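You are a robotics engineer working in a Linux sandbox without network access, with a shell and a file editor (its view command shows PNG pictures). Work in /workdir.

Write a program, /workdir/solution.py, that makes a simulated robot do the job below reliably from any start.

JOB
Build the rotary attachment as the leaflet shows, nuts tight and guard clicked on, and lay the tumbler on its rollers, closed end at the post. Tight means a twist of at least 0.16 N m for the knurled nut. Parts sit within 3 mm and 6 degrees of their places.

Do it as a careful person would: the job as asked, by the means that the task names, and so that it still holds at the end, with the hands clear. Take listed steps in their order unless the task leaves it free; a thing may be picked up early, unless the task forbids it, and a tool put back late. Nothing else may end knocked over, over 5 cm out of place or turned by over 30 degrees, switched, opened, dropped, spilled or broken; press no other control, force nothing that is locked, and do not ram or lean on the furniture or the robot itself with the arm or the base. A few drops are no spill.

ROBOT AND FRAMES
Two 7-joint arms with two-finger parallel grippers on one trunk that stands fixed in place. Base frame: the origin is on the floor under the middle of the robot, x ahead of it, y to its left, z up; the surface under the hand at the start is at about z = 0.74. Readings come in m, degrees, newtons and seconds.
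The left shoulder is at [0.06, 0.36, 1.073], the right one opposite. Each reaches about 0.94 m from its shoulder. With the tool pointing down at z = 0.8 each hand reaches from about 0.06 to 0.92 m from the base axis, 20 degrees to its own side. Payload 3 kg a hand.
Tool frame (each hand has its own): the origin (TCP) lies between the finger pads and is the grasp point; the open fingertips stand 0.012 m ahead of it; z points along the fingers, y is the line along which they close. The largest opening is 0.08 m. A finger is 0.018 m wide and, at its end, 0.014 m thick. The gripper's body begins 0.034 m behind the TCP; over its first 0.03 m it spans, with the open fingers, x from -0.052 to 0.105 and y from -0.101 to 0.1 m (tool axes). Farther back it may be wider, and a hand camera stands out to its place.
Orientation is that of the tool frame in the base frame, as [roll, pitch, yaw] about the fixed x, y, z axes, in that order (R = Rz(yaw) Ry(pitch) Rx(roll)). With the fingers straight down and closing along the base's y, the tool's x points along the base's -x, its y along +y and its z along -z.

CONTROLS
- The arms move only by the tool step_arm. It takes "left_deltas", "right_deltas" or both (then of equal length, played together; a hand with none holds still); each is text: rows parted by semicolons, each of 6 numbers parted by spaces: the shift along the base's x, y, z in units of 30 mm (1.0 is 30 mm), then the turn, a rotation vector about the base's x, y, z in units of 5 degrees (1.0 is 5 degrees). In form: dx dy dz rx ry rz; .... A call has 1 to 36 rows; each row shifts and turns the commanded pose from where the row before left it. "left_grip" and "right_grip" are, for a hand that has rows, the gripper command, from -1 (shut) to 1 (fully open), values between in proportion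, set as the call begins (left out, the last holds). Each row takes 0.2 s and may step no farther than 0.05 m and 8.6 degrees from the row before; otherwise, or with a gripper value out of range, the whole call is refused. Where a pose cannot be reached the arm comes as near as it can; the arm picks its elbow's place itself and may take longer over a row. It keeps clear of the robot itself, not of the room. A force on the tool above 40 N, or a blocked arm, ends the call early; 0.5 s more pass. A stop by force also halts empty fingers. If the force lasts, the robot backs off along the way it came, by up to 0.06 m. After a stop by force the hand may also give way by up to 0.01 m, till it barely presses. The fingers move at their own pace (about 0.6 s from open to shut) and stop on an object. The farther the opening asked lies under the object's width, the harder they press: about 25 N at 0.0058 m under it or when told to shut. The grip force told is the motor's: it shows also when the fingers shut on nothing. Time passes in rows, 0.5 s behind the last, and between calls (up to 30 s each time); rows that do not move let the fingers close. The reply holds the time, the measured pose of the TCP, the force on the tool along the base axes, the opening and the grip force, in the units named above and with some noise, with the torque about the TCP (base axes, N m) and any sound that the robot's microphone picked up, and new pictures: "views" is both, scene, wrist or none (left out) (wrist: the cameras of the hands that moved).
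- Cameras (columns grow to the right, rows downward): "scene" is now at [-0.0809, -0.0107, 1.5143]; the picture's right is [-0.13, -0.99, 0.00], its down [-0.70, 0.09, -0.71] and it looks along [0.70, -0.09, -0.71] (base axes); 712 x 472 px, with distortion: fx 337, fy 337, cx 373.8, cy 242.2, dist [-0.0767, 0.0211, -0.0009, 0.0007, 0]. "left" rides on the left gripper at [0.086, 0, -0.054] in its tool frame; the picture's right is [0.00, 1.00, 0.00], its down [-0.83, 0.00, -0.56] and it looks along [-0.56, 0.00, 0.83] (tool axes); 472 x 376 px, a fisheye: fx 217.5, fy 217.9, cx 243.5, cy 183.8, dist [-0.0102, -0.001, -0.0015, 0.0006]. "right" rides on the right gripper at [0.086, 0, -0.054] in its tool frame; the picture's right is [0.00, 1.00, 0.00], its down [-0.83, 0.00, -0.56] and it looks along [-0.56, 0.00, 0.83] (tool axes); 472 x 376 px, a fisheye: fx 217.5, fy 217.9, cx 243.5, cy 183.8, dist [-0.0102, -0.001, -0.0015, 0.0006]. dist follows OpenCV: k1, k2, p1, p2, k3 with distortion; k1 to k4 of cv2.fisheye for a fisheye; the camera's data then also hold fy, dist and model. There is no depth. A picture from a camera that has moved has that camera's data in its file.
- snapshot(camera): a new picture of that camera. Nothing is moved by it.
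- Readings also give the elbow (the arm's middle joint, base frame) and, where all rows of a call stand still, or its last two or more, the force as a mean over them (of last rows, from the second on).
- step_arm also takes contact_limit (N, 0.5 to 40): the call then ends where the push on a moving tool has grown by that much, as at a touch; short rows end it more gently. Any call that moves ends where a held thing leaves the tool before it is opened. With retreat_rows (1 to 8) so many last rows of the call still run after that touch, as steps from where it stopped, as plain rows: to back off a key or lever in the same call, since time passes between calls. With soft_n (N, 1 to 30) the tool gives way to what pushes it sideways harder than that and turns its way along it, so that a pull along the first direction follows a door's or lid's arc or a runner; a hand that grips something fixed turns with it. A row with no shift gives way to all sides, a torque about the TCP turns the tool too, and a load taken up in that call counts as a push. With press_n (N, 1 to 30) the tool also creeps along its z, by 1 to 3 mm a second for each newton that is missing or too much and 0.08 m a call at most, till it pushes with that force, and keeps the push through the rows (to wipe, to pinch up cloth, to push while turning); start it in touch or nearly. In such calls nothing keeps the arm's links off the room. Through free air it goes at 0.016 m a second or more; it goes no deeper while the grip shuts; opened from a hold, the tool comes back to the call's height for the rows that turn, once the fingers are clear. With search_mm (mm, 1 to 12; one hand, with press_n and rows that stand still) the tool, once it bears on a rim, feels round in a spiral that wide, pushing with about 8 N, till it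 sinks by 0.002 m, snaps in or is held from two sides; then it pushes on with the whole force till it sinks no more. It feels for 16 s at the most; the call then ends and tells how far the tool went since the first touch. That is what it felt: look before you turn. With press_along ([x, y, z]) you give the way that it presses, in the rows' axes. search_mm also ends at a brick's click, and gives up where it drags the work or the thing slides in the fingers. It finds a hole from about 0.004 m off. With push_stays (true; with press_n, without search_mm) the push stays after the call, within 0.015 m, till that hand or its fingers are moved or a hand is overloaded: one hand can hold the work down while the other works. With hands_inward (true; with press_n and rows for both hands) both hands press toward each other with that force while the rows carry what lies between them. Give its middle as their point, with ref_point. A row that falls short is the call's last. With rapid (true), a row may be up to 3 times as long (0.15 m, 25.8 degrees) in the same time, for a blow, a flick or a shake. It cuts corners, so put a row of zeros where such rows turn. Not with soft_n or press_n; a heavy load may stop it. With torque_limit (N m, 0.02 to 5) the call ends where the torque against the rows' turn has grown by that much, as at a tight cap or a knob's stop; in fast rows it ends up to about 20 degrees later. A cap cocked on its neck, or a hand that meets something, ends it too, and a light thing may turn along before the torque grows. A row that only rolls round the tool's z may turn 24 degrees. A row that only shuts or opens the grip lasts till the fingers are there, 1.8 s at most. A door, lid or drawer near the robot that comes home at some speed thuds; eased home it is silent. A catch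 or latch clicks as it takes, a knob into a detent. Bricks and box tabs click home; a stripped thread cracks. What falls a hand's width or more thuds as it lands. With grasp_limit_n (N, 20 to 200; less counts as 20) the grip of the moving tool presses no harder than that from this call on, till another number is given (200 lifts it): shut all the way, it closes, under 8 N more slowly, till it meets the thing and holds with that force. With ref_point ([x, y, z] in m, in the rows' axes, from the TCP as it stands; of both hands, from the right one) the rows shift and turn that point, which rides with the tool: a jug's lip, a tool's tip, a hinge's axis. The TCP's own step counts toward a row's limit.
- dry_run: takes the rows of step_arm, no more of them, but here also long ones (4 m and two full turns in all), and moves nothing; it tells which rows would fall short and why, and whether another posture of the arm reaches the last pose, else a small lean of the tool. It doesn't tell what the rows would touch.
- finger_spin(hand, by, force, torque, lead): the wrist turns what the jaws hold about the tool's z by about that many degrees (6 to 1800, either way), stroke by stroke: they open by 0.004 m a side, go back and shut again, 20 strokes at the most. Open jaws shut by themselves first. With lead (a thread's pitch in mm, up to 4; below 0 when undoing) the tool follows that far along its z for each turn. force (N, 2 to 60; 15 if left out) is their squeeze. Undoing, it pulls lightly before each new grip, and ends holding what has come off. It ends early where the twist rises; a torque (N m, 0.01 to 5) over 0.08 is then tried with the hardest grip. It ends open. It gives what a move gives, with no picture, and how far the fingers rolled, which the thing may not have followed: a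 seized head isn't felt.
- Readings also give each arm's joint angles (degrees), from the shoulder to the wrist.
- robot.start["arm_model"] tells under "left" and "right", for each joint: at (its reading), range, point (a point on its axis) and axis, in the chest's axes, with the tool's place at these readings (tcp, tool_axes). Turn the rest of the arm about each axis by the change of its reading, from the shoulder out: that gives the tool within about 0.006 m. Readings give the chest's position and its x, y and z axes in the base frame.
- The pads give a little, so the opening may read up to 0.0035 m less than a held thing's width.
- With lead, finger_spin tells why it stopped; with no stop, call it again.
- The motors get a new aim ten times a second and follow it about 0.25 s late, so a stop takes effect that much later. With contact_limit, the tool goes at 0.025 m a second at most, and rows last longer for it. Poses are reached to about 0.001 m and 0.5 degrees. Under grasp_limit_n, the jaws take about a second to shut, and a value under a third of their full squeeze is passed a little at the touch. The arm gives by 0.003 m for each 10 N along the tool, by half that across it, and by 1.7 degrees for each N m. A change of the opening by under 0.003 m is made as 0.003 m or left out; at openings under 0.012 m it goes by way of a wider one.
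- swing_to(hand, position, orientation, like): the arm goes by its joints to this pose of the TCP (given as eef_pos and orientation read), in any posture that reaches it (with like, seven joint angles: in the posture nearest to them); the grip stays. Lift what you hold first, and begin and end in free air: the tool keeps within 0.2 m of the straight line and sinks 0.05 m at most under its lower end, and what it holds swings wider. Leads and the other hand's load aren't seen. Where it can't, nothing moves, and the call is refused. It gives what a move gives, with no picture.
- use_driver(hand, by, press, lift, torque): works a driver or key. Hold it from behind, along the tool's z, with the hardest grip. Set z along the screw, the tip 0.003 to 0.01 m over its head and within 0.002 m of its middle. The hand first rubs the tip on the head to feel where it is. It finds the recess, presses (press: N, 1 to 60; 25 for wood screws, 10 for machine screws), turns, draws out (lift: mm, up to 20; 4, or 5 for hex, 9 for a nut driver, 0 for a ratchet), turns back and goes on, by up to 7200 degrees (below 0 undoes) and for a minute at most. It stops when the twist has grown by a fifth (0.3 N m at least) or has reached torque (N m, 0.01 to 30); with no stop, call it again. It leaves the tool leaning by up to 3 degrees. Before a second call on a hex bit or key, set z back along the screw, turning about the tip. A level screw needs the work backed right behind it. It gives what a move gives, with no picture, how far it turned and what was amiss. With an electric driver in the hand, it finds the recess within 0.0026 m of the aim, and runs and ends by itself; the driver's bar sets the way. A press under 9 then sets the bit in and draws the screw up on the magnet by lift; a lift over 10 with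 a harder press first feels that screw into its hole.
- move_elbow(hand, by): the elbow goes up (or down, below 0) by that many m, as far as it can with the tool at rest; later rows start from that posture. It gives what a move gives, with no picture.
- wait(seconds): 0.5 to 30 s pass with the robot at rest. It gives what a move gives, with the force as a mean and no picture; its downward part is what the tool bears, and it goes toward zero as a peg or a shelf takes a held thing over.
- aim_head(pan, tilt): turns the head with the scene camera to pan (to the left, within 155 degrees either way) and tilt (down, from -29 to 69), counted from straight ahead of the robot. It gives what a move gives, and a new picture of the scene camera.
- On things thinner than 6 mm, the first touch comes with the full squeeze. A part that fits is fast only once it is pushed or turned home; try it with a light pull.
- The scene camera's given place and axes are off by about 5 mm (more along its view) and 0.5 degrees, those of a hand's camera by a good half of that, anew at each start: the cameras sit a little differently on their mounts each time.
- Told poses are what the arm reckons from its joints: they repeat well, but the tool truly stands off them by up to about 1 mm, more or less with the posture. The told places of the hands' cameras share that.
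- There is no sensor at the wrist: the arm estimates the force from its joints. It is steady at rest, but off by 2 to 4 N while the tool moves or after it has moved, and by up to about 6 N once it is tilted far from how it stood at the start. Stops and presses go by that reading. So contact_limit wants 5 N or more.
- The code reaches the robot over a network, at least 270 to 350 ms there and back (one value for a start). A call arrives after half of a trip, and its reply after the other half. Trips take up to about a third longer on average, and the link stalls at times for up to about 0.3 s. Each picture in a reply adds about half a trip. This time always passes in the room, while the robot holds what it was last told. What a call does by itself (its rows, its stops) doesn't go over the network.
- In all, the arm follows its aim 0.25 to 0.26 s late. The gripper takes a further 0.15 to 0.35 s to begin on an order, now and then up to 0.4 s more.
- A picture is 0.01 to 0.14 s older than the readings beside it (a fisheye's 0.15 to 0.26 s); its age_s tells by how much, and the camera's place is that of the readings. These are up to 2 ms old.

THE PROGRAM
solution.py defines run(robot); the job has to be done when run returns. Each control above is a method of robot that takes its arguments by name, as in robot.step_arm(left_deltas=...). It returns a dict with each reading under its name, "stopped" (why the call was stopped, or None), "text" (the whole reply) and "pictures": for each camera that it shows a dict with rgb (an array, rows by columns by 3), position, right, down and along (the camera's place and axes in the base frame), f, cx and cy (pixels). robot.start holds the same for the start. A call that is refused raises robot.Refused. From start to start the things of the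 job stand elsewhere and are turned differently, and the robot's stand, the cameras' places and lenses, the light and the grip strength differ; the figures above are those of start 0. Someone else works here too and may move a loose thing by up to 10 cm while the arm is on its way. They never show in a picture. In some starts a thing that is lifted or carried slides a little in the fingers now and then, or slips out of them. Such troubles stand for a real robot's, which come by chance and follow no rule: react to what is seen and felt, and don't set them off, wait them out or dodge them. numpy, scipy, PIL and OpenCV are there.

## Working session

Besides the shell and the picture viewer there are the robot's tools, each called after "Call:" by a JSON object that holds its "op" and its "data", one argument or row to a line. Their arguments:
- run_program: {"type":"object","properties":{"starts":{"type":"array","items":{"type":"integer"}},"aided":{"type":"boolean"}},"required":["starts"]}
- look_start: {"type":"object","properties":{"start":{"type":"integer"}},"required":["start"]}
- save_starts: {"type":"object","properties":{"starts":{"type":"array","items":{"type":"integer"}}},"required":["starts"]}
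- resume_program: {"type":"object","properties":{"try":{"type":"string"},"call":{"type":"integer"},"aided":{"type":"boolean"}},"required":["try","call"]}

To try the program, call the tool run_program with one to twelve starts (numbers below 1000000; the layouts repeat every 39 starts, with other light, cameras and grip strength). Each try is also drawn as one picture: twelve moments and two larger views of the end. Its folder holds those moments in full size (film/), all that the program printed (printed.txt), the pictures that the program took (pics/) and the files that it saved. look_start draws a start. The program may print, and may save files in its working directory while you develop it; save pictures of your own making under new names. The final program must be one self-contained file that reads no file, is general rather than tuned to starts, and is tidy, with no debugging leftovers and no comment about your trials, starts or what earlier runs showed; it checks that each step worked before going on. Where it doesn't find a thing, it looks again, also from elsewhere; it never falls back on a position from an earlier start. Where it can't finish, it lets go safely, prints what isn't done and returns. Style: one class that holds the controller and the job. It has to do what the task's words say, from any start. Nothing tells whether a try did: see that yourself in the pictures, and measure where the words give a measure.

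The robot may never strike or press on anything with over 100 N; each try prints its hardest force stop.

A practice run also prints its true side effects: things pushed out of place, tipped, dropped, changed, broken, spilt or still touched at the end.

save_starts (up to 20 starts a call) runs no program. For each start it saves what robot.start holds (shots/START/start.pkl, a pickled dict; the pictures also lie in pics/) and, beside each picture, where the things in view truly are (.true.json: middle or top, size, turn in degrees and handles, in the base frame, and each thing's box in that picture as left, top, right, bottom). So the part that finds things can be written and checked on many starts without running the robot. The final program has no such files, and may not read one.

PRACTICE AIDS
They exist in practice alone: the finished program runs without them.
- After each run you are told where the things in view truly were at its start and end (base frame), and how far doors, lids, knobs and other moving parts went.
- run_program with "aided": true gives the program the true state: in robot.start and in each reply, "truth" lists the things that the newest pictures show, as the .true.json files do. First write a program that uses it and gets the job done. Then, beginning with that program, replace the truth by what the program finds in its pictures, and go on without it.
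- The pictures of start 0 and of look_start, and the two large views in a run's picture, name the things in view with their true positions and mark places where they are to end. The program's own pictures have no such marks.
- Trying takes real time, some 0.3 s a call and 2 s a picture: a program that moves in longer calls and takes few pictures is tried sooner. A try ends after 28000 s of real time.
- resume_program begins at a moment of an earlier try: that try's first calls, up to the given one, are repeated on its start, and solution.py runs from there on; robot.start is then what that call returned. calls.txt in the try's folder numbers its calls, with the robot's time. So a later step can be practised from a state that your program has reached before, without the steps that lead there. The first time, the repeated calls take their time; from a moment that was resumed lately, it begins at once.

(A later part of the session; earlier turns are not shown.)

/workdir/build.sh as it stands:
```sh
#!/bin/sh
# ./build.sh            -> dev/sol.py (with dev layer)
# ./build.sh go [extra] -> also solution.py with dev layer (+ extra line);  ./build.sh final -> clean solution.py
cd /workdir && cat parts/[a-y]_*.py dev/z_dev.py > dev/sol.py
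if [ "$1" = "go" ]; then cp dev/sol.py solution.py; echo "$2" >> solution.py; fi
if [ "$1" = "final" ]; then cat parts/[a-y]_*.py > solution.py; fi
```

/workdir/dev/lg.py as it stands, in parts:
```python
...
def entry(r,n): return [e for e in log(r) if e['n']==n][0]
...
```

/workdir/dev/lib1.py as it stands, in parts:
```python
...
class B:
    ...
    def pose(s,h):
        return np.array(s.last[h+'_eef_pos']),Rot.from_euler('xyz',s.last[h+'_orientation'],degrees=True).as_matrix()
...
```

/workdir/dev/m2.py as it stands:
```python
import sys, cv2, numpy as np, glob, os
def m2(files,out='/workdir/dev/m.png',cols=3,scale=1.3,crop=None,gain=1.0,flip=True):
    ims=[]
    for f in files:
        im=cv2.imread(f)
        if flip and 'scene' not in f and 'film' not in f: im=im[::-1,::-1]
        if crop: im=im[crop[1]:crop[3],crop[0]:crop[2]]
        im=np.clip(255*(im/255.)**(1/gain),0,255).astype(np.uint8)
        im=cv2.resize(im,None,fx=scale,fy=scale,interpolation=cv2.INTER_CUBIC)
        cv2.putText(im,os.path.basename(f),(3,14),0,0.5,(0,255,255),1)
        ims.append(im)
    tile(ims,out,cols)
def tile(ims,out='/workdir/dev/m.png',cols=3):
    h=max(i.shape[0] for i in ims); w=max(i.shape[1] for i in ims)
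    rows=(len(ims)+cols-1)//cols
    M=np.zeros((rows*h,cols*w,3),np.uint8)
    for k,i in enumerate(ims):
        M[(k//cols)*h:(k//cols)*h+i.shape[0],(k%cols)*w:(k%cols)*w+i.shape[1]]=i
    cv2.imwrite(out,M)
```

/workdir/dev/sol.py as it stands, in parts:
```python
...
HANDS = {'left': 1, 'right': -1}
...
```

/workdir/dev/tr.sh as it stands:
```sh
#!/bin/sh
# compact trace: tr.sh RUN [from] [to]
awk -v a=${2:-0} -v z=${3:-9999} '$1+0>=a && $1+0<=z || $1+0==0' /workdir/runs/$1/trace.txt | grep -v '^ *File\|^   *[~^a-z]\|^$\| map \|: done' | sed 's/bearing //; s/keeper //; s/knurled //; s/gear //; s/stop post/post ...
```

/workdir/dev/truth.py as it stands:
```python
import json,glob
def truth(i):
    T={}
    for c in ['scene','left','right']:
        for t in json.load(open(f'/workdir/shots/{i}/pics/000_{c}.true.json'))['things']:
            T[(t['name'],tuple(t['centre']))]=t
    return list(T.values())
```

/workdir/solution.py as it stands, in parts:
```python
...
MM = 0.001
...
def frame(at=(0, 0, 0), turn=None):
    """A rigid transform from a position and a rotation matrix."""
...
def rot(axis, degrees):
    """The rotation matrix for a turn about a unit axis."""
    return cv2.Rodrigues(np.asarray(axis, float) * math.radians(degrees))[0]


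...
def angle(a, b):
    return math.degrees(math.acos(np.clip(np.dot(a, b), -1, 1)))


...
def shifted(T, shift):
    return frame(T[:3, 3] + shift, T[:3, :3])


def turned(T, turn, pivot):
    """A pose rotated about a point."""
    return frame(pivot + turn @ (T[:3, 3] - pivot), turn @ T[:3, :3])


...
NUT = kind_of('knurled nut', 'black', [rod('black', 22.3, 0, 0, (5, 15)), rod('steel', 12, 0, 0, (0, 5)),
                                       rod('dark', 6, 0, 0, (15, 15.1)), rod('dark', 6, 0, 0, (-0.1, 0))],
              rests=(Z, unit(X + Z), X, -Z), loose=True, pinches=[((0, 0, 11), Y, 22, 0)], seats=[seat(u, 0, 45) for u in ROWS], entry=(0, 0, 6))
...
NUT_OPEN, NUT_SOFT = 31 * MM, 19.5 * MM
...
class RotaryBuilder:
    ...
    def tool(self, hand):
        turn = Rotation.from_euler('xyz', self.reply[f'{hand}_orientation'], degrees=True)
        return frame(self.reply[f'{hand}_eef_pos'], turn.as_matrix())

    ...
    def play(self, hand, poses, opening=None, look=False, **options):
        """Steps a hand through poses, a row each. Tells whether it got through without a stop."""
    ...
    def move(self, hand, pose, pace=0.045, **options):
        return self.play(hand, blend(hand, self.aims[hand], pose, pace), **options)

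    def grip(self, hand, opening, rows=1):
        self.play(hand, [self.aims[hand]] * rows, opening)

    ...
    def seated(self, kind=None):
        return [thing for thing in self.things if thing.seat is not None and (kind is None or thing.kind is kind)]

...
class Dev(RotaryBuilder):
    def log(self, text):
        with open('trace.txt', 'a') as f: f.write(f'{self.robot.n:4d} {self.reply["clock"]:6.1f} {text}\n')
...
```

```bash
cd /workdir/dev; cat off.py; python - <<'E'
from lg import *
for n in (122,123,200):
    e=entry('016_start2',n); print(e['reply']['text'][:900]); print([k for k in e['reply']])
E
```

```text
import sys,json,glob,os,time,re; sys.path.insert(0,'/workdir/dev')
from sol import *
from m2 import tile
from truth import truth
np.set_printoptions(precision=2,suppress=True,linewidth=200)
MOUNT=frame((0.086,0,-0.054),np.array([[0,1,0],[-0.8267,0,-0.5626],[-0.5626,0,0.8267]]).T)
def cams(): return {h:Record(error=np.eye(4),mount=MOUNT) for h in HANDS}
def picture(path):
    c=json.load(open(path.replace('.png','.json'))); c['rgb']=cv2.imread(path)[:,:,::-1]; return c
def load(path,C,opening=0.08):
    c=picture(path); v=view_of(c,C.setdefault(path.split('_')[-1][:-4],Record(error=np.eye(4),mount=MOUNT)),camera_of(c,np.eye(4)).mount@inverse(MOUNT),opening); v.rgb=c['rgb']; v.name=os.path.basename(path); return v
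def draw(v,things,scale=2,crop=None,hand=False,others=None):
    im=cv2.resize((255*(v.rgb[:,:,::-1]/255)**0.8).astype(np.uint8),None,fx=scale,fy=scale,interpolation=cv2.INTER_CUBIC)
    pts=[]
    for t in things:
        e=outline(v,t,things if others is None else others)
        if e is None: continue
        pts.append(e.pixels)
        for p in (e.pixels+0.5)*scale-0.5: cv2.circle(im,(int(round(p[0])),int(round(p[1]))),1 if scale>3 else 0,(0,255,0),-1)
    if hand:
        m=cv2.resize(open_field(v),None,fx=scale,fy=scale); im[cv2.Canny((m*255).astype(np.uint8),50,100)>0]=(0,0,255)
    if crop is not None and pts:
        P=np.vstack(pts[:1]); lo=np.maximum((P.min(0)-crop)*scale,0).astype(int); hi=((P.max(0)+crop)*scale).astype(int); im=im[lo[1]:hi[1],lo[0]:hi[0]]
    im=im[::-1,::-1].copy(); cv2.putText(im,v.name,(3,12),0,0.4,(0,255,255),1); return im
NAMES={'rotary base':BASE,'bearing block':BLOCK,'stepper motor':MOTOR,'drive roller':ROLLER,'keeper bar':BAR,'knurled nut':NUT,'gear guard':GUARD,'stop post':POST,'steel tumbler':TUMBLER}
def true_things(i):
    out=[]
    for t in truth(i%39):
        k=NAMES.get(t['name'])
        if k is None: continue
        R=rot(Z,t['yaw'])
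        if k is ROLLER: R=LYING
        elif t['tilt']: R=R@rot(X,t['tilt'])
        out.append(Record(kind=k,pose=frame(np.array(t['centre'])-R@k.middle+[0,0,0.0005*(k in(BLOCK,NUT))+0.002*(k is BASE)],R),tilt=t['tilt']))
    return out
def say(t):
    R=t.pose[:3,:3]; return '%-13s %s yaw %6.1f tilt %5.1f q %.2f n %d'%(t.kind.name,np.round(middle(t)*1000,1),math.degrees(math.atan2(R[1,0],R[0,0])),angle(R[:,2],Z),getattr(t,'quality',-1),getattr(t,'support',-1))
class Fake: start={'clock':0,'left_eef_pos':[.6,.25,1.],'right_eef_pos':[.6,-.25,1.],'left_orientation':[180,0,180],'right_orientation':[180,0,180]}
clock: 383.1
left_eef_pos: [0.8065, 0.1079, 0.8266]
left_orientation: [179.9, -0.1, 80.2]
left_contact_force: [-0.1, 1.2, -0.2]
left_wrist_torque: [-0.15, -0.04, -0.05]
left_width: 0.0218
left_gripper_force: 11.8
left_joint angles: [15.8, 64.4, 5.4, 53.0, -5.6, 62.8, -79.0]
left_elbow: [0.3659, 0.2651, 1.136]
right_eef_pos: [0.4202, -0.4503, 0.9999]
right_orientation: [-179.7, 0.2, 180.0]
right_contact_force: [0.0, -1.3, -1.5]
right_wrist_torque: [0.06, -0.06, 0.03]
right_width: 0.022
right_gripper_force: 0.1
right_joint angles: [29.0, -34.5, -43.7, 154.9, -28.9, 54.9, 8.3]
right_elbow: [-0.0259, -0.4731, 1.367]
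left joints allow a turn about the tool's z of: [140.0, -210.0]
chest position: [0.0, 0.0, 1.0731]
chest axes: [[1.0, 0.0, 0.0], [0.0, 1.0, 0.0], [0.0, 0.0, 1.0]]
head pan, tilt: [4.8, 44.4]
['stopped', 'text', 'clock', 'left_eef_pos', 'left_orientation', 'left_contact_force', 'left_wrist_torque', 'left_width', 'left_gripper_force', 'left_joint angles', 'left_elbow', 'right_eef_pos', 'right_orientation', 'right_contact_force', 'right_wrist_torque', 'right_width', 'right_gripper_force', 'right_joint angles', 'right_elbow', "left joints allow a turn about the tool's z of", 'chest position', 'chest axes', 'head pan, tilt', 'truth', 'pictures']
clock: 387.6
left_eef_pos: [0.806, 0.1086, 0.8256]
left_orientation: [-179.9, 0.4, -10.0]
left_contact_force: [-5.2, 1.5, -0.8]
left_wrist_torque: [0.04, 0.05, 0.07]
left_width: 0.0218
left_gripper_force: 11.8
left_joint angles: [9.0, 66.5, 18.9, 51.5, -19.2, 65.0, -164.7]
left_elbow: [0.3731, 0.283, 1.1281]
right_eef_pos: [0.4202, -0.4501, 1.0]
right_orientation: [-179.7, 0.2, 180.0]
right_contact_force: [-0.7, -0.2, -1.0]
right_wrist_torque: [-0.05, -0.12, 0.03]
right_width: 0.022
right_gripper_force: 0.1
right_joint angles: [29.0, -34.5, -43.7, 154.9, -28.9, 54.9, 8.3]
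right_elbow: [-0.0259, -0.4731, 1.367]
left joints allow a turn about the tool's z of: [50.0, -300.0]
chest position: [-0.0001, 0.0001, 1.0731]
chest axes: [[1.0, 0.0001, 0.0001], [-0.0001, 1.0, -0.0001], [-0.0001, 0.0001, 1.0]]
head pan, tilt: [4.8, 44.4]
['stopped', 'text', 'clock', 'left_eef_pos', 'left_orientation', 'left_contact_force', 'left_wrist_torque', 'left_width', 'left_gripper_force', 'left_joint angles', 'left_elbow', 'right_eef_pos', 'right_orientation', 'right_contact_force', 'right_wrist_torque', 'right_width', 'right_gripper_force', 'right_joint angles', 'right_elbow', "left joints allow a turn about the tool's z of", 'chest position', 'chest axes', 'head pan, tilt', 'truth', 'pictures']
clock: 677.7
left_eef_pos: [0.8072, 0.1085, 0.8197]
left_orientation: [179.9, -0.1, -159.8]
left_contact_force: [-4.0, 3.6, 3.9]
left_wrist_torque: [-0.16, -0.1, 0.19]
left_width: 0.0218
left_gripper_force: 31.8
left_joint angles: [22.7, 65.8, -7.9, 51.5, 8.0, 63.2, 36.0]
left_elbow: [0.361, 0.2459, 1.128]
right_eef_pos: [0.42, -0.4504, 0.9999]
right_orientation: [-179.7, 0.2, 180.0]
right_contact_force: [0.4, -1.3, -1.4]
right_wrist_torque: [0.0, 0.04, 0.06]
right_width: 0.022
right_gripper_force: 0.1
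right_joint angles: [28.4, -34.2, -43.1, 154.9, -28.4, 54.7, 7.9]
right_elbow: [-0.026, -0.47, 1.3679]
left joints allow a turn about the tool's z of: [260.0, -90.0]
chest position: [-0.0001, 0.0001, 1.0731]
chest axes: [[1.0, 0.0, 0.0001], [0.0, 1.0, -0.0001], [-0.0001, 0.0001, 1.0]]
head pan, tilt: [4.8, 44.4]
['stopped', 'text', 'clock', 'left_eef_pos', 'left_orientation', 'left_contact_force', 'left_wrist_torque', 'left_width', 'left_gripper_force', 'left_joint angles', 'left_elbow', 'right_eef_pos', 'right_orientation', 'right_contact_force', 'right_wrist_torque', 'right_width', 'right_gripper_force', 'right_joint angles', 'right_elbow', "left joints allow a turn about the tool's z of", 'chest position', 'chest axes', 'head pan, tilt', 'truth', 'pictures']
```

```bash
cd /workdir/runs; grep -il "spin" */printed.txt */calls.txt; grep -i "spin\|twist\|rolled" 008_start0/printed.txt 01[012]_start0/printed.txt | cut -c1-420 | head -20; ls 011_start0
```

```text
008_start0/printed.txt
008_start0/calls.txt
012_start0/calls.txt
008_start0/printed.txt:r spin [ 760.6 -148.9  819. ] err None F [-1.0, -1.2, 2.3] w 0.035 g 0.0 t 299.4  ['fingers rolled: 720.0', 'strokes: 8']
008_start0/printed.txt:r spin [ 759.2 -150.7  818.3] err None F [1.2, -1.4, 2.6] w 0.035 g 0.1 t 353.9  ['fingers rolled: 720.0', 'strokes: 8']
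008_start0/printed.txt:r spin [ 756.1 -152.2  818.7] err None F [-0.5, -3.0, 0.0] w 0.035 g 0.1 t 416.1 STOP the twist at the wrist rose to the torque asked for ['fingers rolled: 651.0', 'strokes: 8', 'stopped: the twist at the wrist rose to the torque asked for']
012_start0/printed.txt:['clock: 267.1', 'left_eef_pos: [0.7526, 0.0236, 0.8113]', 'left_orientation: [180.0, 0.2, 154.0]', 'left_contact_force: [0.7, 0.0, 0.3]', 'left_mean force: [0.71, -0.06, 0.28]', 'left_wrist_torque: [-0.19, 0.15, -0.09]', 'left_width: 0.0353', 'left_gripper_force: 0.1', 'left_joint angles: [17.3, 61.0, 13.9, 63.0, -14.4, 57.4, 6.0]', 'left_elbow: [0.355, 0.2471, 1.1561]', 'fingers rolled: 0.0',
012_start0/printed.txt:['clock: 277.5', 'left_eef_pos: [0.7521, 0.0237, 0.812]', 'left_orientation: [-179.9, -0.3, -25.7]', 'left_contact_force: [1.1, -0.9, 2.3]', 'left_mean force: [0.95, 0.18, 1.47]', 'left_wrist_torque: [0.04, 0.11, -0.06]', 'left_width: 0.0353', 'left_gripper_force: 0.1', 'left_joint angles: [6.2, 65.3, 33.2, 62.2, -34.7, 61.1, -165.9]', 'left_elbow: [0.3691, 0.2812, 1.142]', 'fingers rolled: 180
calls.txt
film
film.png
pics
printed.txt
solution.py
```

```bash
cd /workdir/runs; cat 012_start0/printed.txt | grep -i "rolled" | sed 's/.*fingers rolled/fingers rolled/' | cut -c1-300; grep -n "spin" 012_start0/solution.py 008_start0/solution.py | cut -c1-260; grep spin 012_start0/calls.txt | cut -c1-200
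```

```text
fingers rolled', 'strokes', 'truth', 'pictures']
fingers rolled', 'strokes', 'truth', 'pictures']
012_start0/solution.py:65:        b.last=robot.finger_spin(hand=h,by=180,force=25,torque=t,lead=1)
008_start0/solution.py:61:        b.last=robot.finger_spin(hand='right',by=720,lead=1.0,torque=0.25); b.rep('right','spin')
123 267.1 s finger_spin
125 277.5 s finger_spin
```

```bash
cd /workdir/runs; sed -n 40,80p 012_start0/solution.py | cut -c1-240; grep -v "^\['clock" 012_start0/printed.txt | tail -40 | cut -c1-200; grep "^\['clock" 012_start0/printed.txt | sed "s/.*'fingers rolled: /rolled /" | cut -c1-250
```

```text
def raw(b,h,rows,tag,grip=None,**kw):
    if grip is not None: kw[h+'_grip']=grip/0.04-1
    t=b.last['clock']
    b.last=L=b.r.step_arm(**{h+'_deltas':';'.join(' '.join('%.4f'%v for v in r) for r in rows)},**kw)
    q,Q=b.pose(h); yaw=np.degrees(np.arctan2(-Q[0,1],Q[1,1]))
    ex=[l for l in L['text'].split('\n') if not l.startswith(('clock','left_','right_','chest','head','left joints','right joints'))]
    print(tag,np.round(q*1000,1),'yaw %.1f'%yaw,'F',L[h+'_contact_force'],'T',L[h+'_wrist_torque'],'w',L[h+'_width'],'g',L[h+'_gripper_force'],'dt %.1f'%(L['clock']-t),(L['stopped'] or '')[:90],ex or '')
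    b.cmd[h]=(q,Q); return yaw

def nutyaw(b):
    T=b.r.snapshot(camera='left')['truth']; T=T['things'] if isinstance(T,dict) else T
    print('   NUT',[(t['name'][-4:],t['centre'],t['yaw']) for t in T if (t['name']=='knurled nut' and t['centre'][2]>.79) or t['name'] in('rotary base','gear guard')])
def run(robot):
    b=B(robot); y0=b.by+90; Z=[0]*6; h='left'
    raw(b,h,[[0,0,0,0,0,4.5]]*10,'back',grip=.031); nutyaw(b)
    for a in (3,6,9,12,9,9,9,9):
        raw(b,h,[Z]*2,'shut',grip=0)
        raw(b,h,[[0,0,0,0,0,-a/10]]*2,'turn%d'%a)
        raw(b,h,[Z]*3,'hold')
        raw(b,h,[Z]*3,'open',grip=.031)
    nutyaw(b)
    raw(b,h,[Z]*2,'shut',grip=0,grasp_limit_n=60)
    raw(b,h,[[0,0,0,0,0,-1]]*6,'turn',grasp_limit_n=200)
    raw(b,h,[Z]*3,'open',grip=.031); nutyaw(b)
    for t in (0.2,0.4):
        b.last=robot.finger_spin(hand=h,by=180,force=25,torque=t,lead=1)
        print([l for l in b.last['text'].split('\n') if not l.startswith(('right_','chest','head'))],[k for k in b.last if not k.startswith(('left','right'))]); nutyaw(b)
    b.cmd[h]=b.pose(h)
    b.up(h,.95,grip=0)
    g=np.array([.6338,-.1962,.801])+Rz(31.4)@np.array([0,.030,0])
    b.go(h,[.6,.1,.95],ori(-60))
    b.go(h,[g[0],g[1],.95],ori(31.4-90)); b.pick(h,[g[0],g[1],.795],ori(31.4-90),.04,.95)
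    T=b.r.snapshot(camera='scene')['truth']; T=T['things'] if isinstance(T,dict) else T
    c=[t for t in T if t['name']=='rotary base'][0]; b.bc=np.array(c['centre'][:2]+[.74]); print(c)
    p=b.P(-80,-30,69); b.go(h,[p[0],p[1],.95],ori(y0)); b.go(h,p+[0,0,.018],step=.03,still=1,views='wrist')
    for k in range(3): raw(b,h,[[0,0,-.0667,0,0,0]]*3+[Z]*2,'gdown')
    b.grip(h,.03); b.up(h,.85,views='wrist',still=1); nutyaw(b); b.grip(h,0); b.go(h,b.P(-80,0,83),ori(y0))
    for k in range(8): raw(b,h,[[0,0,-.055,0,0,0]]+[Z]*2,'gpress')
    b.up(h,.9,views='wrist',grip=1); nutyaw(b)
    b.grip(h,0); b.go(h,b.P(-80,0,83),ori(y0))
    raw(b,h,[Z]*15,'press',press_n=30)
   NUT [('base', [0.755, -0.03, 0.776], -86.0), (' nut', [0.752, 0.023, 0.806], 29.0), ('uard', [0.633, -0.196, 0.767], 31.0)]
shut [752.1  23.7 811.1] yaw 6.4 F [1.3, 0.4, 2.3] T [0.19, 0.07, -0.11] w 0.0221 g 24.8 dt 2.2  
turn [752.5  23.7 811.2] yaw -23.1 F [0.9, -2.0, 0.6] T [0.14, 0.08, 0.39] w 0.0221 g 25.1 dt 2.1  
open [752.5  23.7 811.1] yaw -23.6 F [1.2, -1.1, 0.3] T [0.11, 0.15, 0.21] w 0.0314 g 0.0 dt 1.8  
   NUT [('base', [0.755, -0.03, 0.776], -86.0), (' nut', [0.752, 0.023, 0.806], 29.0), ('uard', [0.633, -0.196, 0.767], 31.0)]
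   NUT [('base', [0.755, -0.03, 0.776], -86.0), (' nut', [0.752, 0.024, 0.806], 29.0), ('uard', [0.633, -0.196, 0.767], 31.0)]
   NUT [('base', [0.756, -0.029, 0.776], -88.0), (' nut', [0.754, 0.024, 0.806], 28.0), ('uard', [0.633, -0.196, 0.767], 31.0)]
l go [752.7  24.  949.5] err [ 0.6  0.3 -0.5] F [1.4, 0.2, -1.2] w 0.0403 g 0.0 t 279.7  
l go [600.8  99.  950.2] err [ 0.8 -1.   0.2] F [1.7, -0.6, 0.2] w 0.0403 g 0.0 t 284.3  
l go [ 618.  -171.9  949.9] err [-0.2 -1.3 -0.1] F [0.4, -0.8, -0.1] w 0.0403 g 0.2 t 286.7  
l go [ 618.8 -170.8  950.3] err [ 0.6 -0.2  0.3] F [1.4, -0.1, 0.6] w 0.0403 g 0.0 t 287.7  
l go [ 618.6 -171.3  795.6] err [ 0.4 -0.7  0.6] F [0.0, 0.0, 1.5] w 0.0403 g 0.1 t 290.2  
l grip [ 619.  -170.7  795.1] err [ 0.8 -0.1  0.1] F [0.2, -0.2, 1.3] w 0.0182 g 24.8 t 291.7  
l go [ 618.9 -170.7  950.2] err [ 0.7 -0.1  0.2] F [0.4, -0.1, -0.2] w 0.0182 g 24.6 t 293.4  
{'name': 'rotary base', 'centre': [0.756, -0.029, 0.776], 'size': [0.28, 0.12, 0.073], 'yaw': -88.0, 'tilt': 0, 'foot_top_z': [0.74, 0.813]}
l go [720.9  47.4 951. ] err [-0.  -1.5  1. ] F [0.7, -0.2, 1.2] w 0.0182 g 25.1 t 296.5  
l go [720.9  47.8 827.2] err [-0.  -1.1  0.2] F [2.1, -0.4, 0.2] w 0.0182 g 24.8 t 298.5  
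gdown [720.9  47.7 821.6] yaw 3.4 F [1.3, -0.4, 0.5] T [0.02, 0.01, -0.03] w 0.0182 g 25.1 dt 2.1  
gdown [721.2  47.5 820. ] yaw 3.4 F [-1.8, 0.5, 8.8] T [-0.04, 0.14, 0.04] w 0.0182 g 25.3 dt 1.9  
gdown [721.6  46.6 820. ] yaw 3.4 F [-3.3, 1.4, 18.3] T [0.04, 0.22, 0.02] w 0.0182 g 25.2 dt 1.8  
l grip [721.6  46.7 819.9] err [ 0.   0.1 -0.1] F [1.8, 0.0, 0.4] w 0.03 g 0.1 t 306.2  
l go [720.8  48.2 839.2] err [ -0.8   1.6 -10.8] F [0.2, -0.3, 1.0] w 0.03 g 0.0 t 307.5  
   NUT [('base', [0.756, -0.029, 0.776], -88.0), (' nut', [0.754, 0.024, 0.806], 28.0), ('uard', [0.752, 0.068, 0.783], 92.0)]
l grip [720.8  48.1 839.2] err [ 0.  -0.1  0. ] F [0.2, -0.4, 1.0] w 0.0 g 19.4 t 309.7  
l go [751.9  49.5 823.4] err [ 1.  -1.3  0.4] F [-0.3, -1.2, 0.7] w 0.0 g 19.1 t 311.5  
gpress [751.8  49.7 822.4] yaw 3.9 F [0.2, -1.3, 1.3] T [-0.21, -0.09, 0.13] w 0.0 g 19.2 dt 1.5  
gpress [751.7  49.6 820.5] yaw 3.9 F [0.2, 0.3, 1.2] T [-0.24, 0.06, 0.19] w 0.0 g 19.1 dt 1.4  
gpress [752.1  50.6 819.1] yaw 3.9 F [0.4, -0.8, 1.2] T [-0.12, -0.01, 0.1] w 0.0 g 19.4 dt 1.5  
gpress [752.1  50.4 817.3] yaw 3.9 F [0.3, -0.4, 0.7] T [-0.06, 0.0, 0.09] w 0.0 g 20.0 dt 1.4  
gpress [751.9  50.5 816. ] yaw 3.9 F [0.8, -0.7, 0.6] T [0.06, -0.01, 0.1] w 0.0 g 19.3 dt 1.5  
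gpress [752.   50.6 813.3] yaw 3.9 F [0.6, -0.2, 0.0] T [-0.04, -0.08, 0.03] w 0.0 g 19.3 dt 1.4  
gpress [752.2  50.6 812.8] yaw 3.9 F [0.2, 0.0, -0.2] T [-0.06, -0.12, 0.01] w 0.0 g 19.9 dt 1.5  
gpress [752.1  50.4 810.4] yaw 3.9 F [-0.3, -0.6, 1.5] T [0.08, -0.22, -0.06] w 0.0 g 19.7 dt 1.4  
l go [751.5  50.3 900.1] err [-0.6 -0.1  0.1] F [1.3, -0.5, -0.2] w 0.0799 g 0.0 t 324.6  
   NUT [('base', [0.756, -0.029, 0.776], -88.0), (' nut', [0.754, 0.024, 0.806], 28.0), ('uard', [0.752, 0.068, 0.783], 92.0)]
l grip [751.5  50.1 900.2] err [-0.6 -0.3  0.2] F [0.4, -0.4, 0.3] w 0.0 g 19.4 t 327.1  
l go [750.1  50.9 822.7] err [-0.8  0.1 -0.3] F [1.5, -1.3, 0.5] w 0.0 g 19.7 t 329.2  
press [755.   56.1 796.4] yaw 3.9 F [-7.4, 14.5, 28.9] T [-1.09, -0.35, -0.13] w 0.0 g 19.3 dt 3.8  
l go [750.7  51.2 881.8] err [ -4.3  -4.9 -18.2] F [1.4, -0.9, 1.1] w 0.0799 g 0.0 t 334.5  
   NUT [('base', [0.755, -0.059, 0.776], -87.0), (' nut', [0.752, -0.005, 0.806], 29.0), ('uard', [0.749, 0.05, 0.763], -86.0)]
rolled 0.0', 'strokes: 2', 'stopped: the twist at the wrist rose to the torque asked for'] ['stopped', 'text', 'clock', 'chest position', 'chest axes', 'head pan, tilt', 'fingers rolled', 'strokes', 'truth', 'pictures']
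rolled 180.0', 'strokes: 2'] ['stopped', 'text', 'clock', 'chest position', 'chest axes', 'head pan, tilt', 'fingers rolled', 'strokes', 'truth', 'pictures']
```

```bash
cd /workdir; cat > dev/x2.py <<'E'
RESUME=('016_start2',120)
def ENTRY(b):
    h='left'; nut=b.seated(NUT)[0]; c=nut.pose[:3,3].copy()
    def rep(tag):
        r=b.reply; b.log('%s t%.1f z%.1f T%s F%s w%.1f g%s %s'%(tag,r['clock'],r[h+'_eef_pos'][2]*1000,r[h+'_wrist_torque'],r[h+'_contact_force'],r[h+'_width']*1000,r[h+'_gripper_force'],(r['stopped'] or '')[:110]))
    def yaw(tag):
        T=b.robot.snapshot(camera=h)['truth']; T=T['things'] if isinstance(T,dict) else T
        b.log('   YAW %s %s'%(tag,[(t['name'][-4:],t['centre'][2],t['yaw']) for t in T if (t['name']=='knurled nut' and t['centre'][2]>.79) or t['name']=='rotary base']))
    def turn(deg,step,dz=0,**kw):
        a=b.aims[h]; n=int(math.ceil(abs(deg)/step))
        return b.play(h,[shifted(turned(a,rot(Z,deg*i/n),c),dz*MM*i/n*Z) for i in range(1,n+1)],**kw)
    home=b.aims[h]; z0=home[2,3]-6*MM
    yaw('start')
    for k in range(7):
        b.grip(h,NUT_SOFT); kw=dict(rapid=True)
        if k==2: kw['torque_limit']=0.2
        if k==3: kw['torque_limit']=0.12
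        ok=turn(-270,22.5 if k!=1 else 15,-0.75,**kw); rep('run%d'%k)
        b.grip(h,NUT_OPEN); yaw('run%d'%k)
        a=b.aims[h]; back=(math.degrees(math.atan2(home[1,1],home[0,1])-math.atan2(a[1,1],a[0,1])))%360
        turn(back,22.5,rapid=True); rep('back')
    def rehome(lean=0):
        t=frame((*home[:2,3],z0),home[:3,:3]); t=turned(t,rot(Z,-120),c)
        if lean: t=turned(t,rot(t[:3,1],lean),t[:3,3]+3*MM*t[:3,2])
        b.move(h,t)
    rehome()
    for k in range(3):
        b.grip(h,NUT_SOFT); turn(-120,8); rep('soft'); b.grip(h,NUT_OPEN); yaw('soft%d'%k); rehome()
    def undo(lean=0):
        b.grip(h,0); turn(30,6); rep('undo'); b.grip(h,NUT_OPEN); yaw('undone'); rehome(lean)
    for t in (0.1,0.16,0.2,0.25,0.3,0.35):
        b.reply=b.robot.finger_spin(hand=h,by=60,force=15,torque=t,lead=1); b.aims[h]=b.tool(h); rep('spin%.2f rolled %s strokes %s'%(t,b.reply['fingers rolled'],b.reply['strokes'])); yaw('spin%.2f'%t); rehome()
    undo()
    for t in (0.1,0.16,0.2,0.25,0.3):
        b.grip(h,0); a=b.aims[h]; turn(-60,3,torque_limit=t); rep('own%.2f turned %.0f'%(t,angle(a[:3,1],b.tool(h)[:3,1]))); b.grip(h,NUT_OPEN); yaw('own%.2f'%t); rehome()
    b.grip(h,0); turn(-120,8); rep('ownfast'); b.grip(h,NUT_OPEN); yaw('ownfast'); rehome()
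    undo(22)
    for t in (0.16,0.2,0.25,0.3):
        b.grip(h,0); a=b.aims[h]; turn(-60,3,torque_limit=t); rep('lean%.2f turned %.0f'%(t,angle(a[:3,1],b.tool(h)[:3,1]))); b.grip(h,NUT_OPEN); yaw('lean%.2f'%t); rehome(22)
    b.grip(h,0); turn(-90,8); rep('leanfast'); b.grip(h,NUT_OPEN); yaw('leanfast'); rehome()
    undo()
    for t in (0.2,0.2,0.25):
        b.grip(h,0); a=b.aims[h]; turn(-80,8,torque_limit=t); rep('own8 %.2f turned %.0f'%(t,angle(a[:3,1],b.tool(h)[:3,1]))); b.grip(h,NUT_OPEN); yaw('own%.2f'%t); rehome()
E
./build.sh go "$(cat dev/x2.py)"; python -c "import ast;ast.parse(open('solution.py').read())"
```

```text
(no output)
```

Call:
{"op": "resume_program", "data": {
  "try": "016_start2",
  "call": 120,
  "aided": true
}}

```text
start 2: the program ran to its end; ended at 695 s after 155 calls; force stops 0; side effects: none; picture: runs/017_start2/film.png
truly, at the start (base frame, m): rotary base middle [0.801, 0.054, 0.776], turned -96.0 degrees; bearing block middle [0.629, 0.205, 0.757], turned 73.0 degrees; bearing block middle [0.741, 0.31, 0.757], turned -54.0 degrees; bearing block middle [0.833, 0.244, 0.757], turned 123.0 degrees; bearing block middle [0.813, 0.303, 0.757], turned 144.0 degrees; stepper motor middle [0.638, 0.293, 0.763], turned 157.0 degrees; drive roller middle [0.732, -0.251, 0.763], turned -90.0 degrees; drive roller middle [0.732, -0.309, 0.763], turned -90.0 degrees; keeper bar middle [0.645, 0.147, 0.758], turned -87.0 degrees; keeper bar middle [0.645, 0.1, 0.758], turned -90.0 degrees; stop post middle [0.645, -0.06, 0.793], turned 0.0 degrees; steel tumbler middle [0.671, -0.171, 0.796], turned 29.0 degrees; knurled nut middle [0.66, 0.051, 0.752], turned -2.0 degrees; knurled nut middle [0.594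, -0.045, 0.75], turned -79.0 degrees; gear guard middle [0.592, -0.192, 0.767], turned -173.0 degrees; gripper finger middle [0.645, 0.41, 0.764], turned 8.0 degrees
truly, at the end (base frame, m): rotary base middle [0.803, 0.048, 0.776], turned -97.0 degrees; bearing block middle [0.785, 0.104, 0.771], turned 83.0 degrees; bearing block middle [0.812, -0.071, 0.771], turned -97.0 degrees; bearing block middle [0.833, 0.099, 0.771], turned 83.0 degrees; bearing block middle [0.764, -0.066, 0.771], turned 83.0 degrees; stepper motor middle [0.815, 0.152, 0.777], turned -97.0 degrees; drive roller middle [0.776, 0.029, 0.784], turned 173.0 degrees; drive roller middle [0.824, 0.022, 0.784], turned 173.0 degrees; keeper bar middle [0.788, -0.069, 0.794], turned -97.0 degrees; keeper bar middle [0.809, 0.102, 0.794], turned -97.0 degrees; stop post middle [0.645, -0.06, 0.793], turned 0.0 degrees; steel tumbler middle [0.671, -0.171, 0.796], turned 29.0 degrees; knurled nut middle [0.809, 0.102, 0.806], turned -59.0 degrees; knurled nut middle [0.594, -0.045, 0.75], turned -79.0 degrees; gear guard middle [0.592, -0.192, 0.767], turned -173.0 degrees; leaflet middle [0.989, -0.005, 0.873], turned -90.0 degrees
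end 275 calls 694.5 s; cpu 2
```

```bash
cd /workdir; cut -c6-200 runs/017_start2/trace.txt | sed "s/('base', 0.776, /(b /; s/(' nut', /(n /; s/the torque against.*grown/TQ/" | cut -c1-170
```

```text
 372.6    YAW start [(b -96.0), (n 0.812, -22.0)]
 378.2 run0 t378.2 z825.0 T[-0.02, -0.28, -0.02] F[-4.2, 3.0, 0.4] w21.8 g12.0 
 379.9    YAW run0 [(b -96.0), (n 0.811, 67.0)]
 384.0 back t384.0 z824.3 T[-0.17, -0.03, 0.02] F[0.0, 1.5, 1.4] w30.8 g0.0 
 390.0 run1 t390.0 z823.7 T[-0.1, -0.05, -0.07] F[-1.5, 4.6, 0.0] w22.0 g12.8 
 391.5    YAW run1 [(b -96.0), (n 0.811, 156.0)]
 395.3 back t395.3 z824.1 T[-0.04, -0.19, -0.01] F[-0.9, 0.8, -1.0] w31.0 g0.0 
 401.5 run2 t401.5 z824.1 T[-0.08, -0.18, -0.03] F[-2.7, 1.8, 1.1] w21.8 g12.6 
 402.9    YAW run2 [(b -96.0), (n 0.81, -114.0)]
 406.8 back t406.8 z823.7 T[-0.09, -0.18, -0.02] F[-0.5, 0.4, 0.3] w30.8 g0.0 
 411.7 run3 t411.7 z822.8 T[-0.08, -0.24, 0.0] F[-2.4, 1.7, 0.4] w21.8 g12.5 
 413.5    YAW run3 [(b -96.0), (n 0.809, -24.0)]
 417.6 back t417.6 z822.3 T[-0.06, -0.02, -0.09] F[0.2, 0.9, -0.1] w30.8 g0.1 
 422.6 run4 t422.6 z821.8 T[-0.02, -0.04, -0.03] F[-2.3, 3.4, 2.7] w21.8 g12.5 
 424.5    YAW run4 [(b -96.0), (n 0.808, 65.0)]
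 428.5 back t428.5 z820.7 T[-0.09, -0.18, -0.1] F[-0.7, 0.3, 0.1] w30.8 g0.2 
 433.3 run5 t433.3 z820.5 T[-0.07, -0.14, -0.02] F[-3.7, 4.1, 0.6] w22.0 g12.8 
 434.8    YAW run5 [(b -96.0), (n 0.808, 155.0)]
 438.7 back t438.7 z819.3 T[-0.09, -0.21, 0.06] F[-1.3, 0.1, 0.1] w31.0 g0.1 
 443.7 run6 t443.7 z819.7 T[-0.07, -0.04, 0.02] F[-3.4, 3.2, 1.4] w22.0 g12.6 
 445.6    YAW run6 [(b -96.0), (n 0.807, -115.0)]
 449.6 back t449.6 z818.3 T[-0.13, -0.01, -0.15] F[0.2, 1.0, -0.8] w31.0 g0.1 
 460.5 soft t460.5 z818.4 T[-0.2, -0.17, 0.0] F[-4.6, 0.9, 0.4] w22.0 g12.4 
 462.0    YAW soft0 [(b -96.0), (n 0.806, 124.0)]
 473.6 soft t473.6 z820.1 T[-0.01, -0.12, -0.04] F[-4.2, 0.1, 0.5] w21.8 g12.9 
 475.8    YAW soft1 [(b -96.0), (n 0.806, 4.0)]
 487.5 soft t487.5 z819.6 T[-0.04, -0.11, 0.2] F[-4.6, 2.2, 1.9] w22.0 g15.3 
 489.3    YAW soft2 [(b -96.0), (n 0.806, -47.0)]
 495.6 STOP the twist at the wrist rose to the torque asked for
 507.5 spin0.10 rolled 0.0 strokes 2 t507.5 z820.0 T[-0.07, -0.08, -0.13] F[-0.8, 0.9, 0.1] w34.8 g0.0 the twist at the wrist rose to the torque asked for
 507.5    YAW spin0.10 [(b -96.0), (n 0.806, -47.0)]
 509.1 STOP the twist at the wrist rose to the torque asked for
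 521.8 spin0.16 rolled 1.0 strokes 2 t521.8 z819.9 T[-0.17, -0.05, -0.04] F[0.3, 1.8, -0.1] w35.0 g0.1 the twist at the wrist rose to the torque asked for
 521.8    YAW spin0.16 [(b -96.0), (n 0.806, -48.0)]
 523.5 STOP the twist at the wrist rose to the torque asked for
 537.2 spin0.20 rolled 22.0 strokes 2 t537.2 z819.9 T[-0.13, 0.04, -0.01] F[0.3, 1.0, 0.2] w34.5 g0.1 the twist at the wrist rose to the torque asked for
 537.2    YAW spin0.20 [(b -96.0), (n 0.806, -52.0)]
 548.3 spin0.25 rolled 60.0 strokes 1 t548.3 z820.1 T[-0.08, -0.06, 0.01] F[-0.2, 1.1, 1.6] w34.8 g0.1 
 548.3    YAW spin0.25 [(b -96.0), (n 0.806, -54.0)]
 560.6 spin0.30 rolled 60.0 strokes 1 t560.6 z819.9 T[-0.05, -0.28, -0.01] F[-1.7, 0.5, 0.5] w34.8 g0.0 
 560.6    YAW spin0.30 [(b -96.0), (n 0.806, -55.0)]
 572.7 spin0.35 rolled 60.0 strokes 1 t572.7 z819.5 T[-0.17, -0.19, -0.06] F[-1.5, 2.0, 0.9] w34.5 g0.0 
 572.7    YAW spin0.35 [(b -96.0), (n 0.806, -56.0)]
 579.9 undo t579.9 z819.7 T[-0.16, -0.07, 0.02] F[-1.0, 1.7, -0.5] w21.3 g32.4 
 581.2    YAW undone [(b -96.0), (n 0.806, -25.0)]
 585.1 STOP stopped in row 3 (left hand): the torque grew by the amount asked; the commanded pose is now the measured one
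 586.5 own0.10 turned 4 t586.5 z820.7 T[-0.03, -0.02, -0.01] F[-1.5, 0.8, 2.2] w21.3 g32.0 stopped in row 3 (left hand): the torque grew by the amount asked; the commande
 587.9    YAW own0.10 [(b -96.0), (n 0.806, -29.0)]
 591.1 STOP stopped in row 5 (left hand): the torque grew by the amount asked; the commanded pose is now the measured one
 593.8 own0.16 turned 12 t593.8 z820.0 T[-0.3, -0.07, 0.04] F[-0.1, 2.2, -0.9] w21.3 g32.5 stopped in row 5 (left hand): the torque grew by the amount asked; the commande
 595.2    YAW own0.16 [(b -96.0), (n 0.806, -40.0)]
 598.7 STOP stopped in row 3 (left hand): the torque grew by the amount asked; the commanded pose is now the measured one
 600.2 own0.20 turned 5 t600.2 z819.8 T[-0.15, -0.11, -0.11] F[-1.8, 1.8, 1.0] w21.8 g31.5 stopped in row 3 (left hand): the torque grew by the amount asked; the commande
 601.7    YAW own0.20 [(b -96.0), (n 0.806, -44.0)]
 604.8 STOP stopped in row 3 (left hand): the torque grew by the amount asked; the commanded pose is now the measured one
 606.3 own0.25 turned 5 t606.3 z819.8 T[-0.19, -0.3, -0.2] F[-3.0, 3.1, 1.2] w21.8 g32.0 stopped in row 3 (left hand): the torque grew by the amount asked; the commanded 
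 607.8    YAW own0.25 [(b -96.0), (n 0.806, -49.0)]
 610.9 STOP stopped in row 3 (left hand): the torque grew by the amount asked; the commanded pose is now the measured one
 612.7 own0.30 turned 7 t612.7 z819.8 T[-0.14, -0.19, -0.2] F[1.0, 0.2, 0.2] w21.3 g31.5 stopped in row 3 (left hand): the torque grew by the amount asked; the commanded 
 614.1    YAW own0.30 [(b -96.0), (n 0.806, -56.0)]
 621.4 ownfast t621.4 z820.0 T[-0.21, -0.03, 0.15] F[-1.8, 2.7, 1.9] w21.8 g32.0 
 623.4    YAW ownfast [(b -96.0), (n 0.806, -71.0)]
 632.8 undo t632.8 z820.3 T[-0.25, -0.16, -0.15] F[-1.8, 2.0, 1.1] w21.3 g31.9 
 634.1    YAW undone [(b -96.0), (n 0.806, -58.0)]
 637.6 STOP stopped in row 2 (left hand): the torque grew by the amount asked; the commanded pose is now the measured one
 638.8 lean0.16 turned 22 t638.8 z820.0 T[-0.05, -0.26, -0.03] F[-0.7, -0.2, 0.2] w21.6 g32.1 stopped in row 2 (left hand): the torque grew by the amount asked; the comma
 640.3    YAW lean0.16 [(b -96.0), (n 0.806, -60.0)]
 643.5 STOP stopped in row 2 (left hand): the torque grew by the amount asked; the commanded pose is now the measured one
 644.7 lean0.20 turned 21 t644.7 z820.0 T[-0.18, -0.07, 0.07] F[-0.4, 1.6, 0.1] w21.6 g31.7 stopped in row 2 (left hand): the torque grew by the amount asked; the command
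 646.0    YAW lean0.20 [(b -96.0), (n 0.806, -62.0)]
 649.3 STOP stopped in row 2 (left hand): the torque grew by the amount asked; the commanded pose is now the measured one
 650.5 lean0.25 turned 20 t650.5 z820.0 T[-0.34, -0.09, -0.07] F[-1.4, 3.1, 0.3] w21.6 g32.1 stopped in row 2 (left hand): the torque grew by the amount asked; the comman
 651.9    YAW lean0.25 [(b -96.0), (n 0.806, -64.0)]
 655.3 STOP stopped in row 3 (left hand): the torque grew by the amount asked; the commanded pose is now the measured one
 656.6 lean0.30 turned 17 t656.6 z820.0 T[-0.24, -0.11, -0.08] F[-0.5, 1.7, 0.9] w21.3 g31.8 stopped in row 3 (left hand): the torque grew by the amount asked; the comman
 658.0    YAW lean0.30 [(b -96.0), (n 0.806, -66.0)]
 661.3 STOP stopped in row 9 (left hand): the held thing left the tool; the commanded pose is now the measured one
 664.1 leanfast t664.1 z820.8 T[-0.2, -0.25, -0.13] F[-1.9, 2.9, 0.3] w0.0 g23.0 stopped in row 9 (left hand): the held thing left the tool; the commanded pose is now the
 666.0    YAW leanfast [(b -96.0), (n 0.806, -68.0)]
 672.6 undo t672.6 z819.9 T[-0.12, -0.11, -0.26] F[-5.7, -7.7, 0.6] w21.3 g31.9 
 674.8    YAW undone [(b -97.0), (n 0.806, -58.0)]
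 678.8 STOP stopped in row 2 (left hand): the torque grew by the amount asked; the commanded pose is now the measured one
 680.1 own8 0.20 turned 4 t680.1 z820.0 T[-0.12, -0.25, -0.07] F[-3.5, 0.1, 1.4] w21.3 g32.2 stopped in row 2 (left hand): the torque grew by the amount asked; the comman
 681.4    YAW own0.20 [(b -97.0), (n 0.806, -59.0)]
 684.5 STOP stopped in row 2 (left hand): the torque grew by the amount asked; the commanded pose is now the measured one
 685.7 own8 0.20 turned 3 t685.7 z819.9 T[-0.16, -0.05, -0.1] F[-2.9, 1.4, 0.6] w21.1 g32.0 stopped in row 2 (left hand): the torque grew by the amount asked; the command
 687.0    YAW own0.20 [(b -97.0), (n 0.806, -59.0)]
 690.1 STOP stopped in row 2 (left hand): the torque grew by the amount asked; the commanded pose is now the measured one
 691.4 own8 0.25 turned 5 t691.4 z820.2 T[-0.2, -0.09, -0.12] F[-2.4, 0.9, -0.2] w21.3 g31.9 stopped in row 2 (left hand): the torque grew by the amount asked; the comman
 692.9    YAW own0.25 [(b -97.0), (n 0.806, -59.0)]
```

```bash
cd /workdir
for s in 0 4 5; do echo == $s; dev/tr.sh 016_start$s | grep '\*\|take\|STOP\|False' | grep -v 'press ' | cut -c1-110 | awk '{k=$3 $4 $5 $6; if(k!=p || $3=="take")print; p=k}' | head -60; done; cd dev; python - <<'E'
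from lg import *
for s in (0,2,4,5):
    L=log('016_start%d'%s); print(s,max(max(e['reply'].get(h+'_gripper_force',0) for h in HANDS) for e in L))
E
```

```text
== 0
 9 32.9 take block left final cost 1.6 leans [8, 7] tight 0
 18 70.3 take block left final cost 0.9 leans [7, 7] tight 0
 27 97.5 take block left hop cost 6.9 leans [0, 0, 7] tight 0
 35 116.1 take block right final cost 3.3 leans [8, 7] tight 0
 45 148.9 take tumbler right hop cost 1.8 leans [0, 0] tight 0
 53 169.6 take motor left hop cost 1.4 leans [15, 15] tight 0
 63 203.8 take block left final cost 6.4 leans [38, 38] tight 0
 72 226.9 take motor left final cost 0.3 leans [0, 0] tight 0
 83 261.4 take roller right final cost 1.8 leans [0, 5] tight 0
 93 292.3 take roller right final cost 1.6 leans [0, 5] tight 0
 102 315.4 take bar right final cost 2.0 leans [7, 8] tight 0
 109 333.5 * the bar is held up 11 mm above its place
 114 344.3 take bar right final cost 1.4 leans [0, 0] tight 0
 123 364.5 take nut left final cost 0.7 leans [0, 0] tight 0
 218 703.4 * nut twists [0.05 0.05 0.06 0.04 0.11 0.09]
 279 811.8 take nut left hop cost 7.4 leans [22, 23, 0] tight 0
 287 833.8 * the nut is not where it was; looking for it
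 289 841.3 take nut right final cost 0.6 leans [0, 0] tight 0
 291 852.1 take nut right final cost 0.7 leans [1, 0] tight 0
 298 866.4 * the nut is held up 7 mm above its place
 388 1190.8 * nut twists [-0.1 0.11 0.11 0. 0.2 0.04]
 436 1275.5 take guard right final cost 1.6 leans [7, 7] tight 0
 461 1326.3 take post right final cost 0.5 leans [0, 0] tight 0
 470 1349.7 * the post is held up 24 mm above its place
 500 1424.5 * the post does not go in
 504 1432.1 * the post is not where it was; looking for it
 506 1440.0 * no hand has room for the post
== 4
 9 34.3 take block left final cost 2.1 leans [7, 7] tight 0
 16 72.0 * the block is held up 11 mm above its place
 21 82.5 take block left final cost 1.1 leans [7, 7] tight 0
 30 110.0 take tumbler right hop cost 1.9 leans [0, 0] tight 0
 39 135.7 take block left final cost 3.2 leans [15, 15] tight 0
 47 156.3 * the block is held up 42 mm above its place
 52 168.8 take block left final cost 1.0 leans [7, 8] tight 1
 60 193.4 * the block is held up 42 mm above its place
 65 206.0 take motor left final cost 4.8 leans [15, 15] tight 1
 71 229.3 STOP stopped in row 7 (left hand): the held thing left the tool; the commanded pose is now the measu
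 71 231.3 * the motor slipped out of the fingers
 74 247.1 take motor left hop cost 6.9 leans [11, 23, 0] tight 0
 75 254.6 * the motor is not where it was; looking for it
 77 264.6 take motor left final cost 4.3 leans [6, 7] tight 0
 79 276.6 * the motor is not where it was; looking for it
 81 286.6 take motor left final cost 4.1 leans [6, 7] tight 0
 83 298.2 * the motor is not where it was; looking for it
 85 308.2 take motor left hop cost 6.9 leans [11, 23, 0] tight 0
 87 321.3 * the motor is not where it was; looking for it
 89 331.4 take motor left final cost 4.4 leans [6, 7] tight 0
 91 343.4 * the motor is not where it was; looking for it
 93 353.4 take motor left final cost 4.6 leans [5, 7] tight 0
 95 365.3 * the motor is not where it was; looking for it
 97 375.3 take motor left final cost 4.9 leans [5, 7] tight 0
 99 387.5 * the motor is not where it was; looking for it
 101 397.6 take motor left hop cost 6.9 leans [6, 15, 0] tight 0
 103 411.1 * the motor is not where it was; looking for it
 105 421.2 take motor left hop cost 7.0 leans [12, 23, 0] tight 0
 107 434.3 * the motor is not where it was; looking for it
 109 444.3 take motor left final cost 4.5 leans [5, 7] tight 0
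 111 456.1 * the motor is not where it was; looking for it
 114 475.5 take motor left hop cost 6.8 leans [6, 15, 0] tight 0
 115 483.2 * the motor is not where it was; looking for it
== 5
 9 34.4 take block left final cost 0.9 leans [7, 8] tight 0
 18 71.7 take block left final cost 0.9 leans [8, 7] tight 0
 27 92.5 take tumbler right hop cost 2.1 leans [8, 8] tight 0
 36 118.0 * the tumbler is not where it was; looking for it
 42 146.5 take block left final cost 1.9 leans [7, 7] tight 0
 52 180.5 take block left final cost 2.2 leans [0, 0] tight 0
 61 204.6 take motor left final cost 1.9 leans [0, 0] tight 0
 70 232.6 take roller left final cost 2.5 leans [7, 7] tight 0
 79 256.0 take roller right final cost 3.4 leans [8, 9] tight 0
 89 286.9 take bar left final cost 1.7 leans [0, 0] tight 1
 97 310.7 * the bar is held up 12 mm above its place
 102 321.9 take bar left final cost 2.0 leans [0, 0] tight 0
 111 341.6 take nut left final cost 0.9 leans [8, 7] tight 0
 118 361.1 * the nut is held up 7 mm above its place
 208 686.7 * nut twists [0.12 0.03 0.03 -0.08 0.02 0.36]
 239 741.1 take nut left final cost 0.6 leans [0, 0] tight 1
 246 762.8 * the nut is held up 9 mm above its place
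 336 1092.3 * nut twists [0.04 -0.12 0.04 0. -0.02 0.24]
 347 1114.6 take guard left final cost 1.6 leans [0, 0] tight 0
 372 1168.0 take post left final cost 0.3 leans [0, 0] tight 0
 381 1190.3 take tumbler left final cost 0.1 leans [3, 7] tight 0
 382 1195.5 * the tumbler is not where it was; looking for it
 388 1222.9 take tumbler left final cost 0.1 leans [3, 7] tight 0
 389 1227.2 * the tumbler is not where it was; looking for it
 402 1282.1 * no tumbler was found
 411 1320.2 take tumbler left final cost 0.1 leans [3, 7] tight 0
 412 1324.8 * the tumbler is not where it was; looking for it
 418 1352.1 take tumbler left final cost 0.1 leans [2, 7] tight 0
 419 1356.5 * the tumbler is not where it was; looking for it
 425 1384.3 take tumbler left final cost 0.1 leans [2, 7] tight 0
 426 1388.5 * the tumbler is not where it was; looking for it
 432 1416.3 take tumbler left final cost 0.1 leans [3, 7] tight 0
 433 1420.9 * the tumbler is not where it was; looking for it
 439 1448.8 take tumbler left final cost 0.1 leans [3, 7] tight 0
 440 1453.3 * the tumbler is not where it was; looking for it
 446 1480.9 take tumbler left final cost 0.2 leans [7, 7] tight 0
 447 1485.3 * the tumbler is not where it was; looking for it
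 453 1513.3 take tumbler left final cost 0.1 leans [3, 7] tight 0
 454 1517.8 * the tumbler is not where it was; looking for it
 460 1545.2 take tumbler left final cost 0.1 leans [3, 7] tight 0
 461 1549.5 * the tumbler is not where it was; looking for it
 474 1604.2 * no hand has room for the tumbler
0 25.6
2 33.0
4 27.7
5 37.8
```

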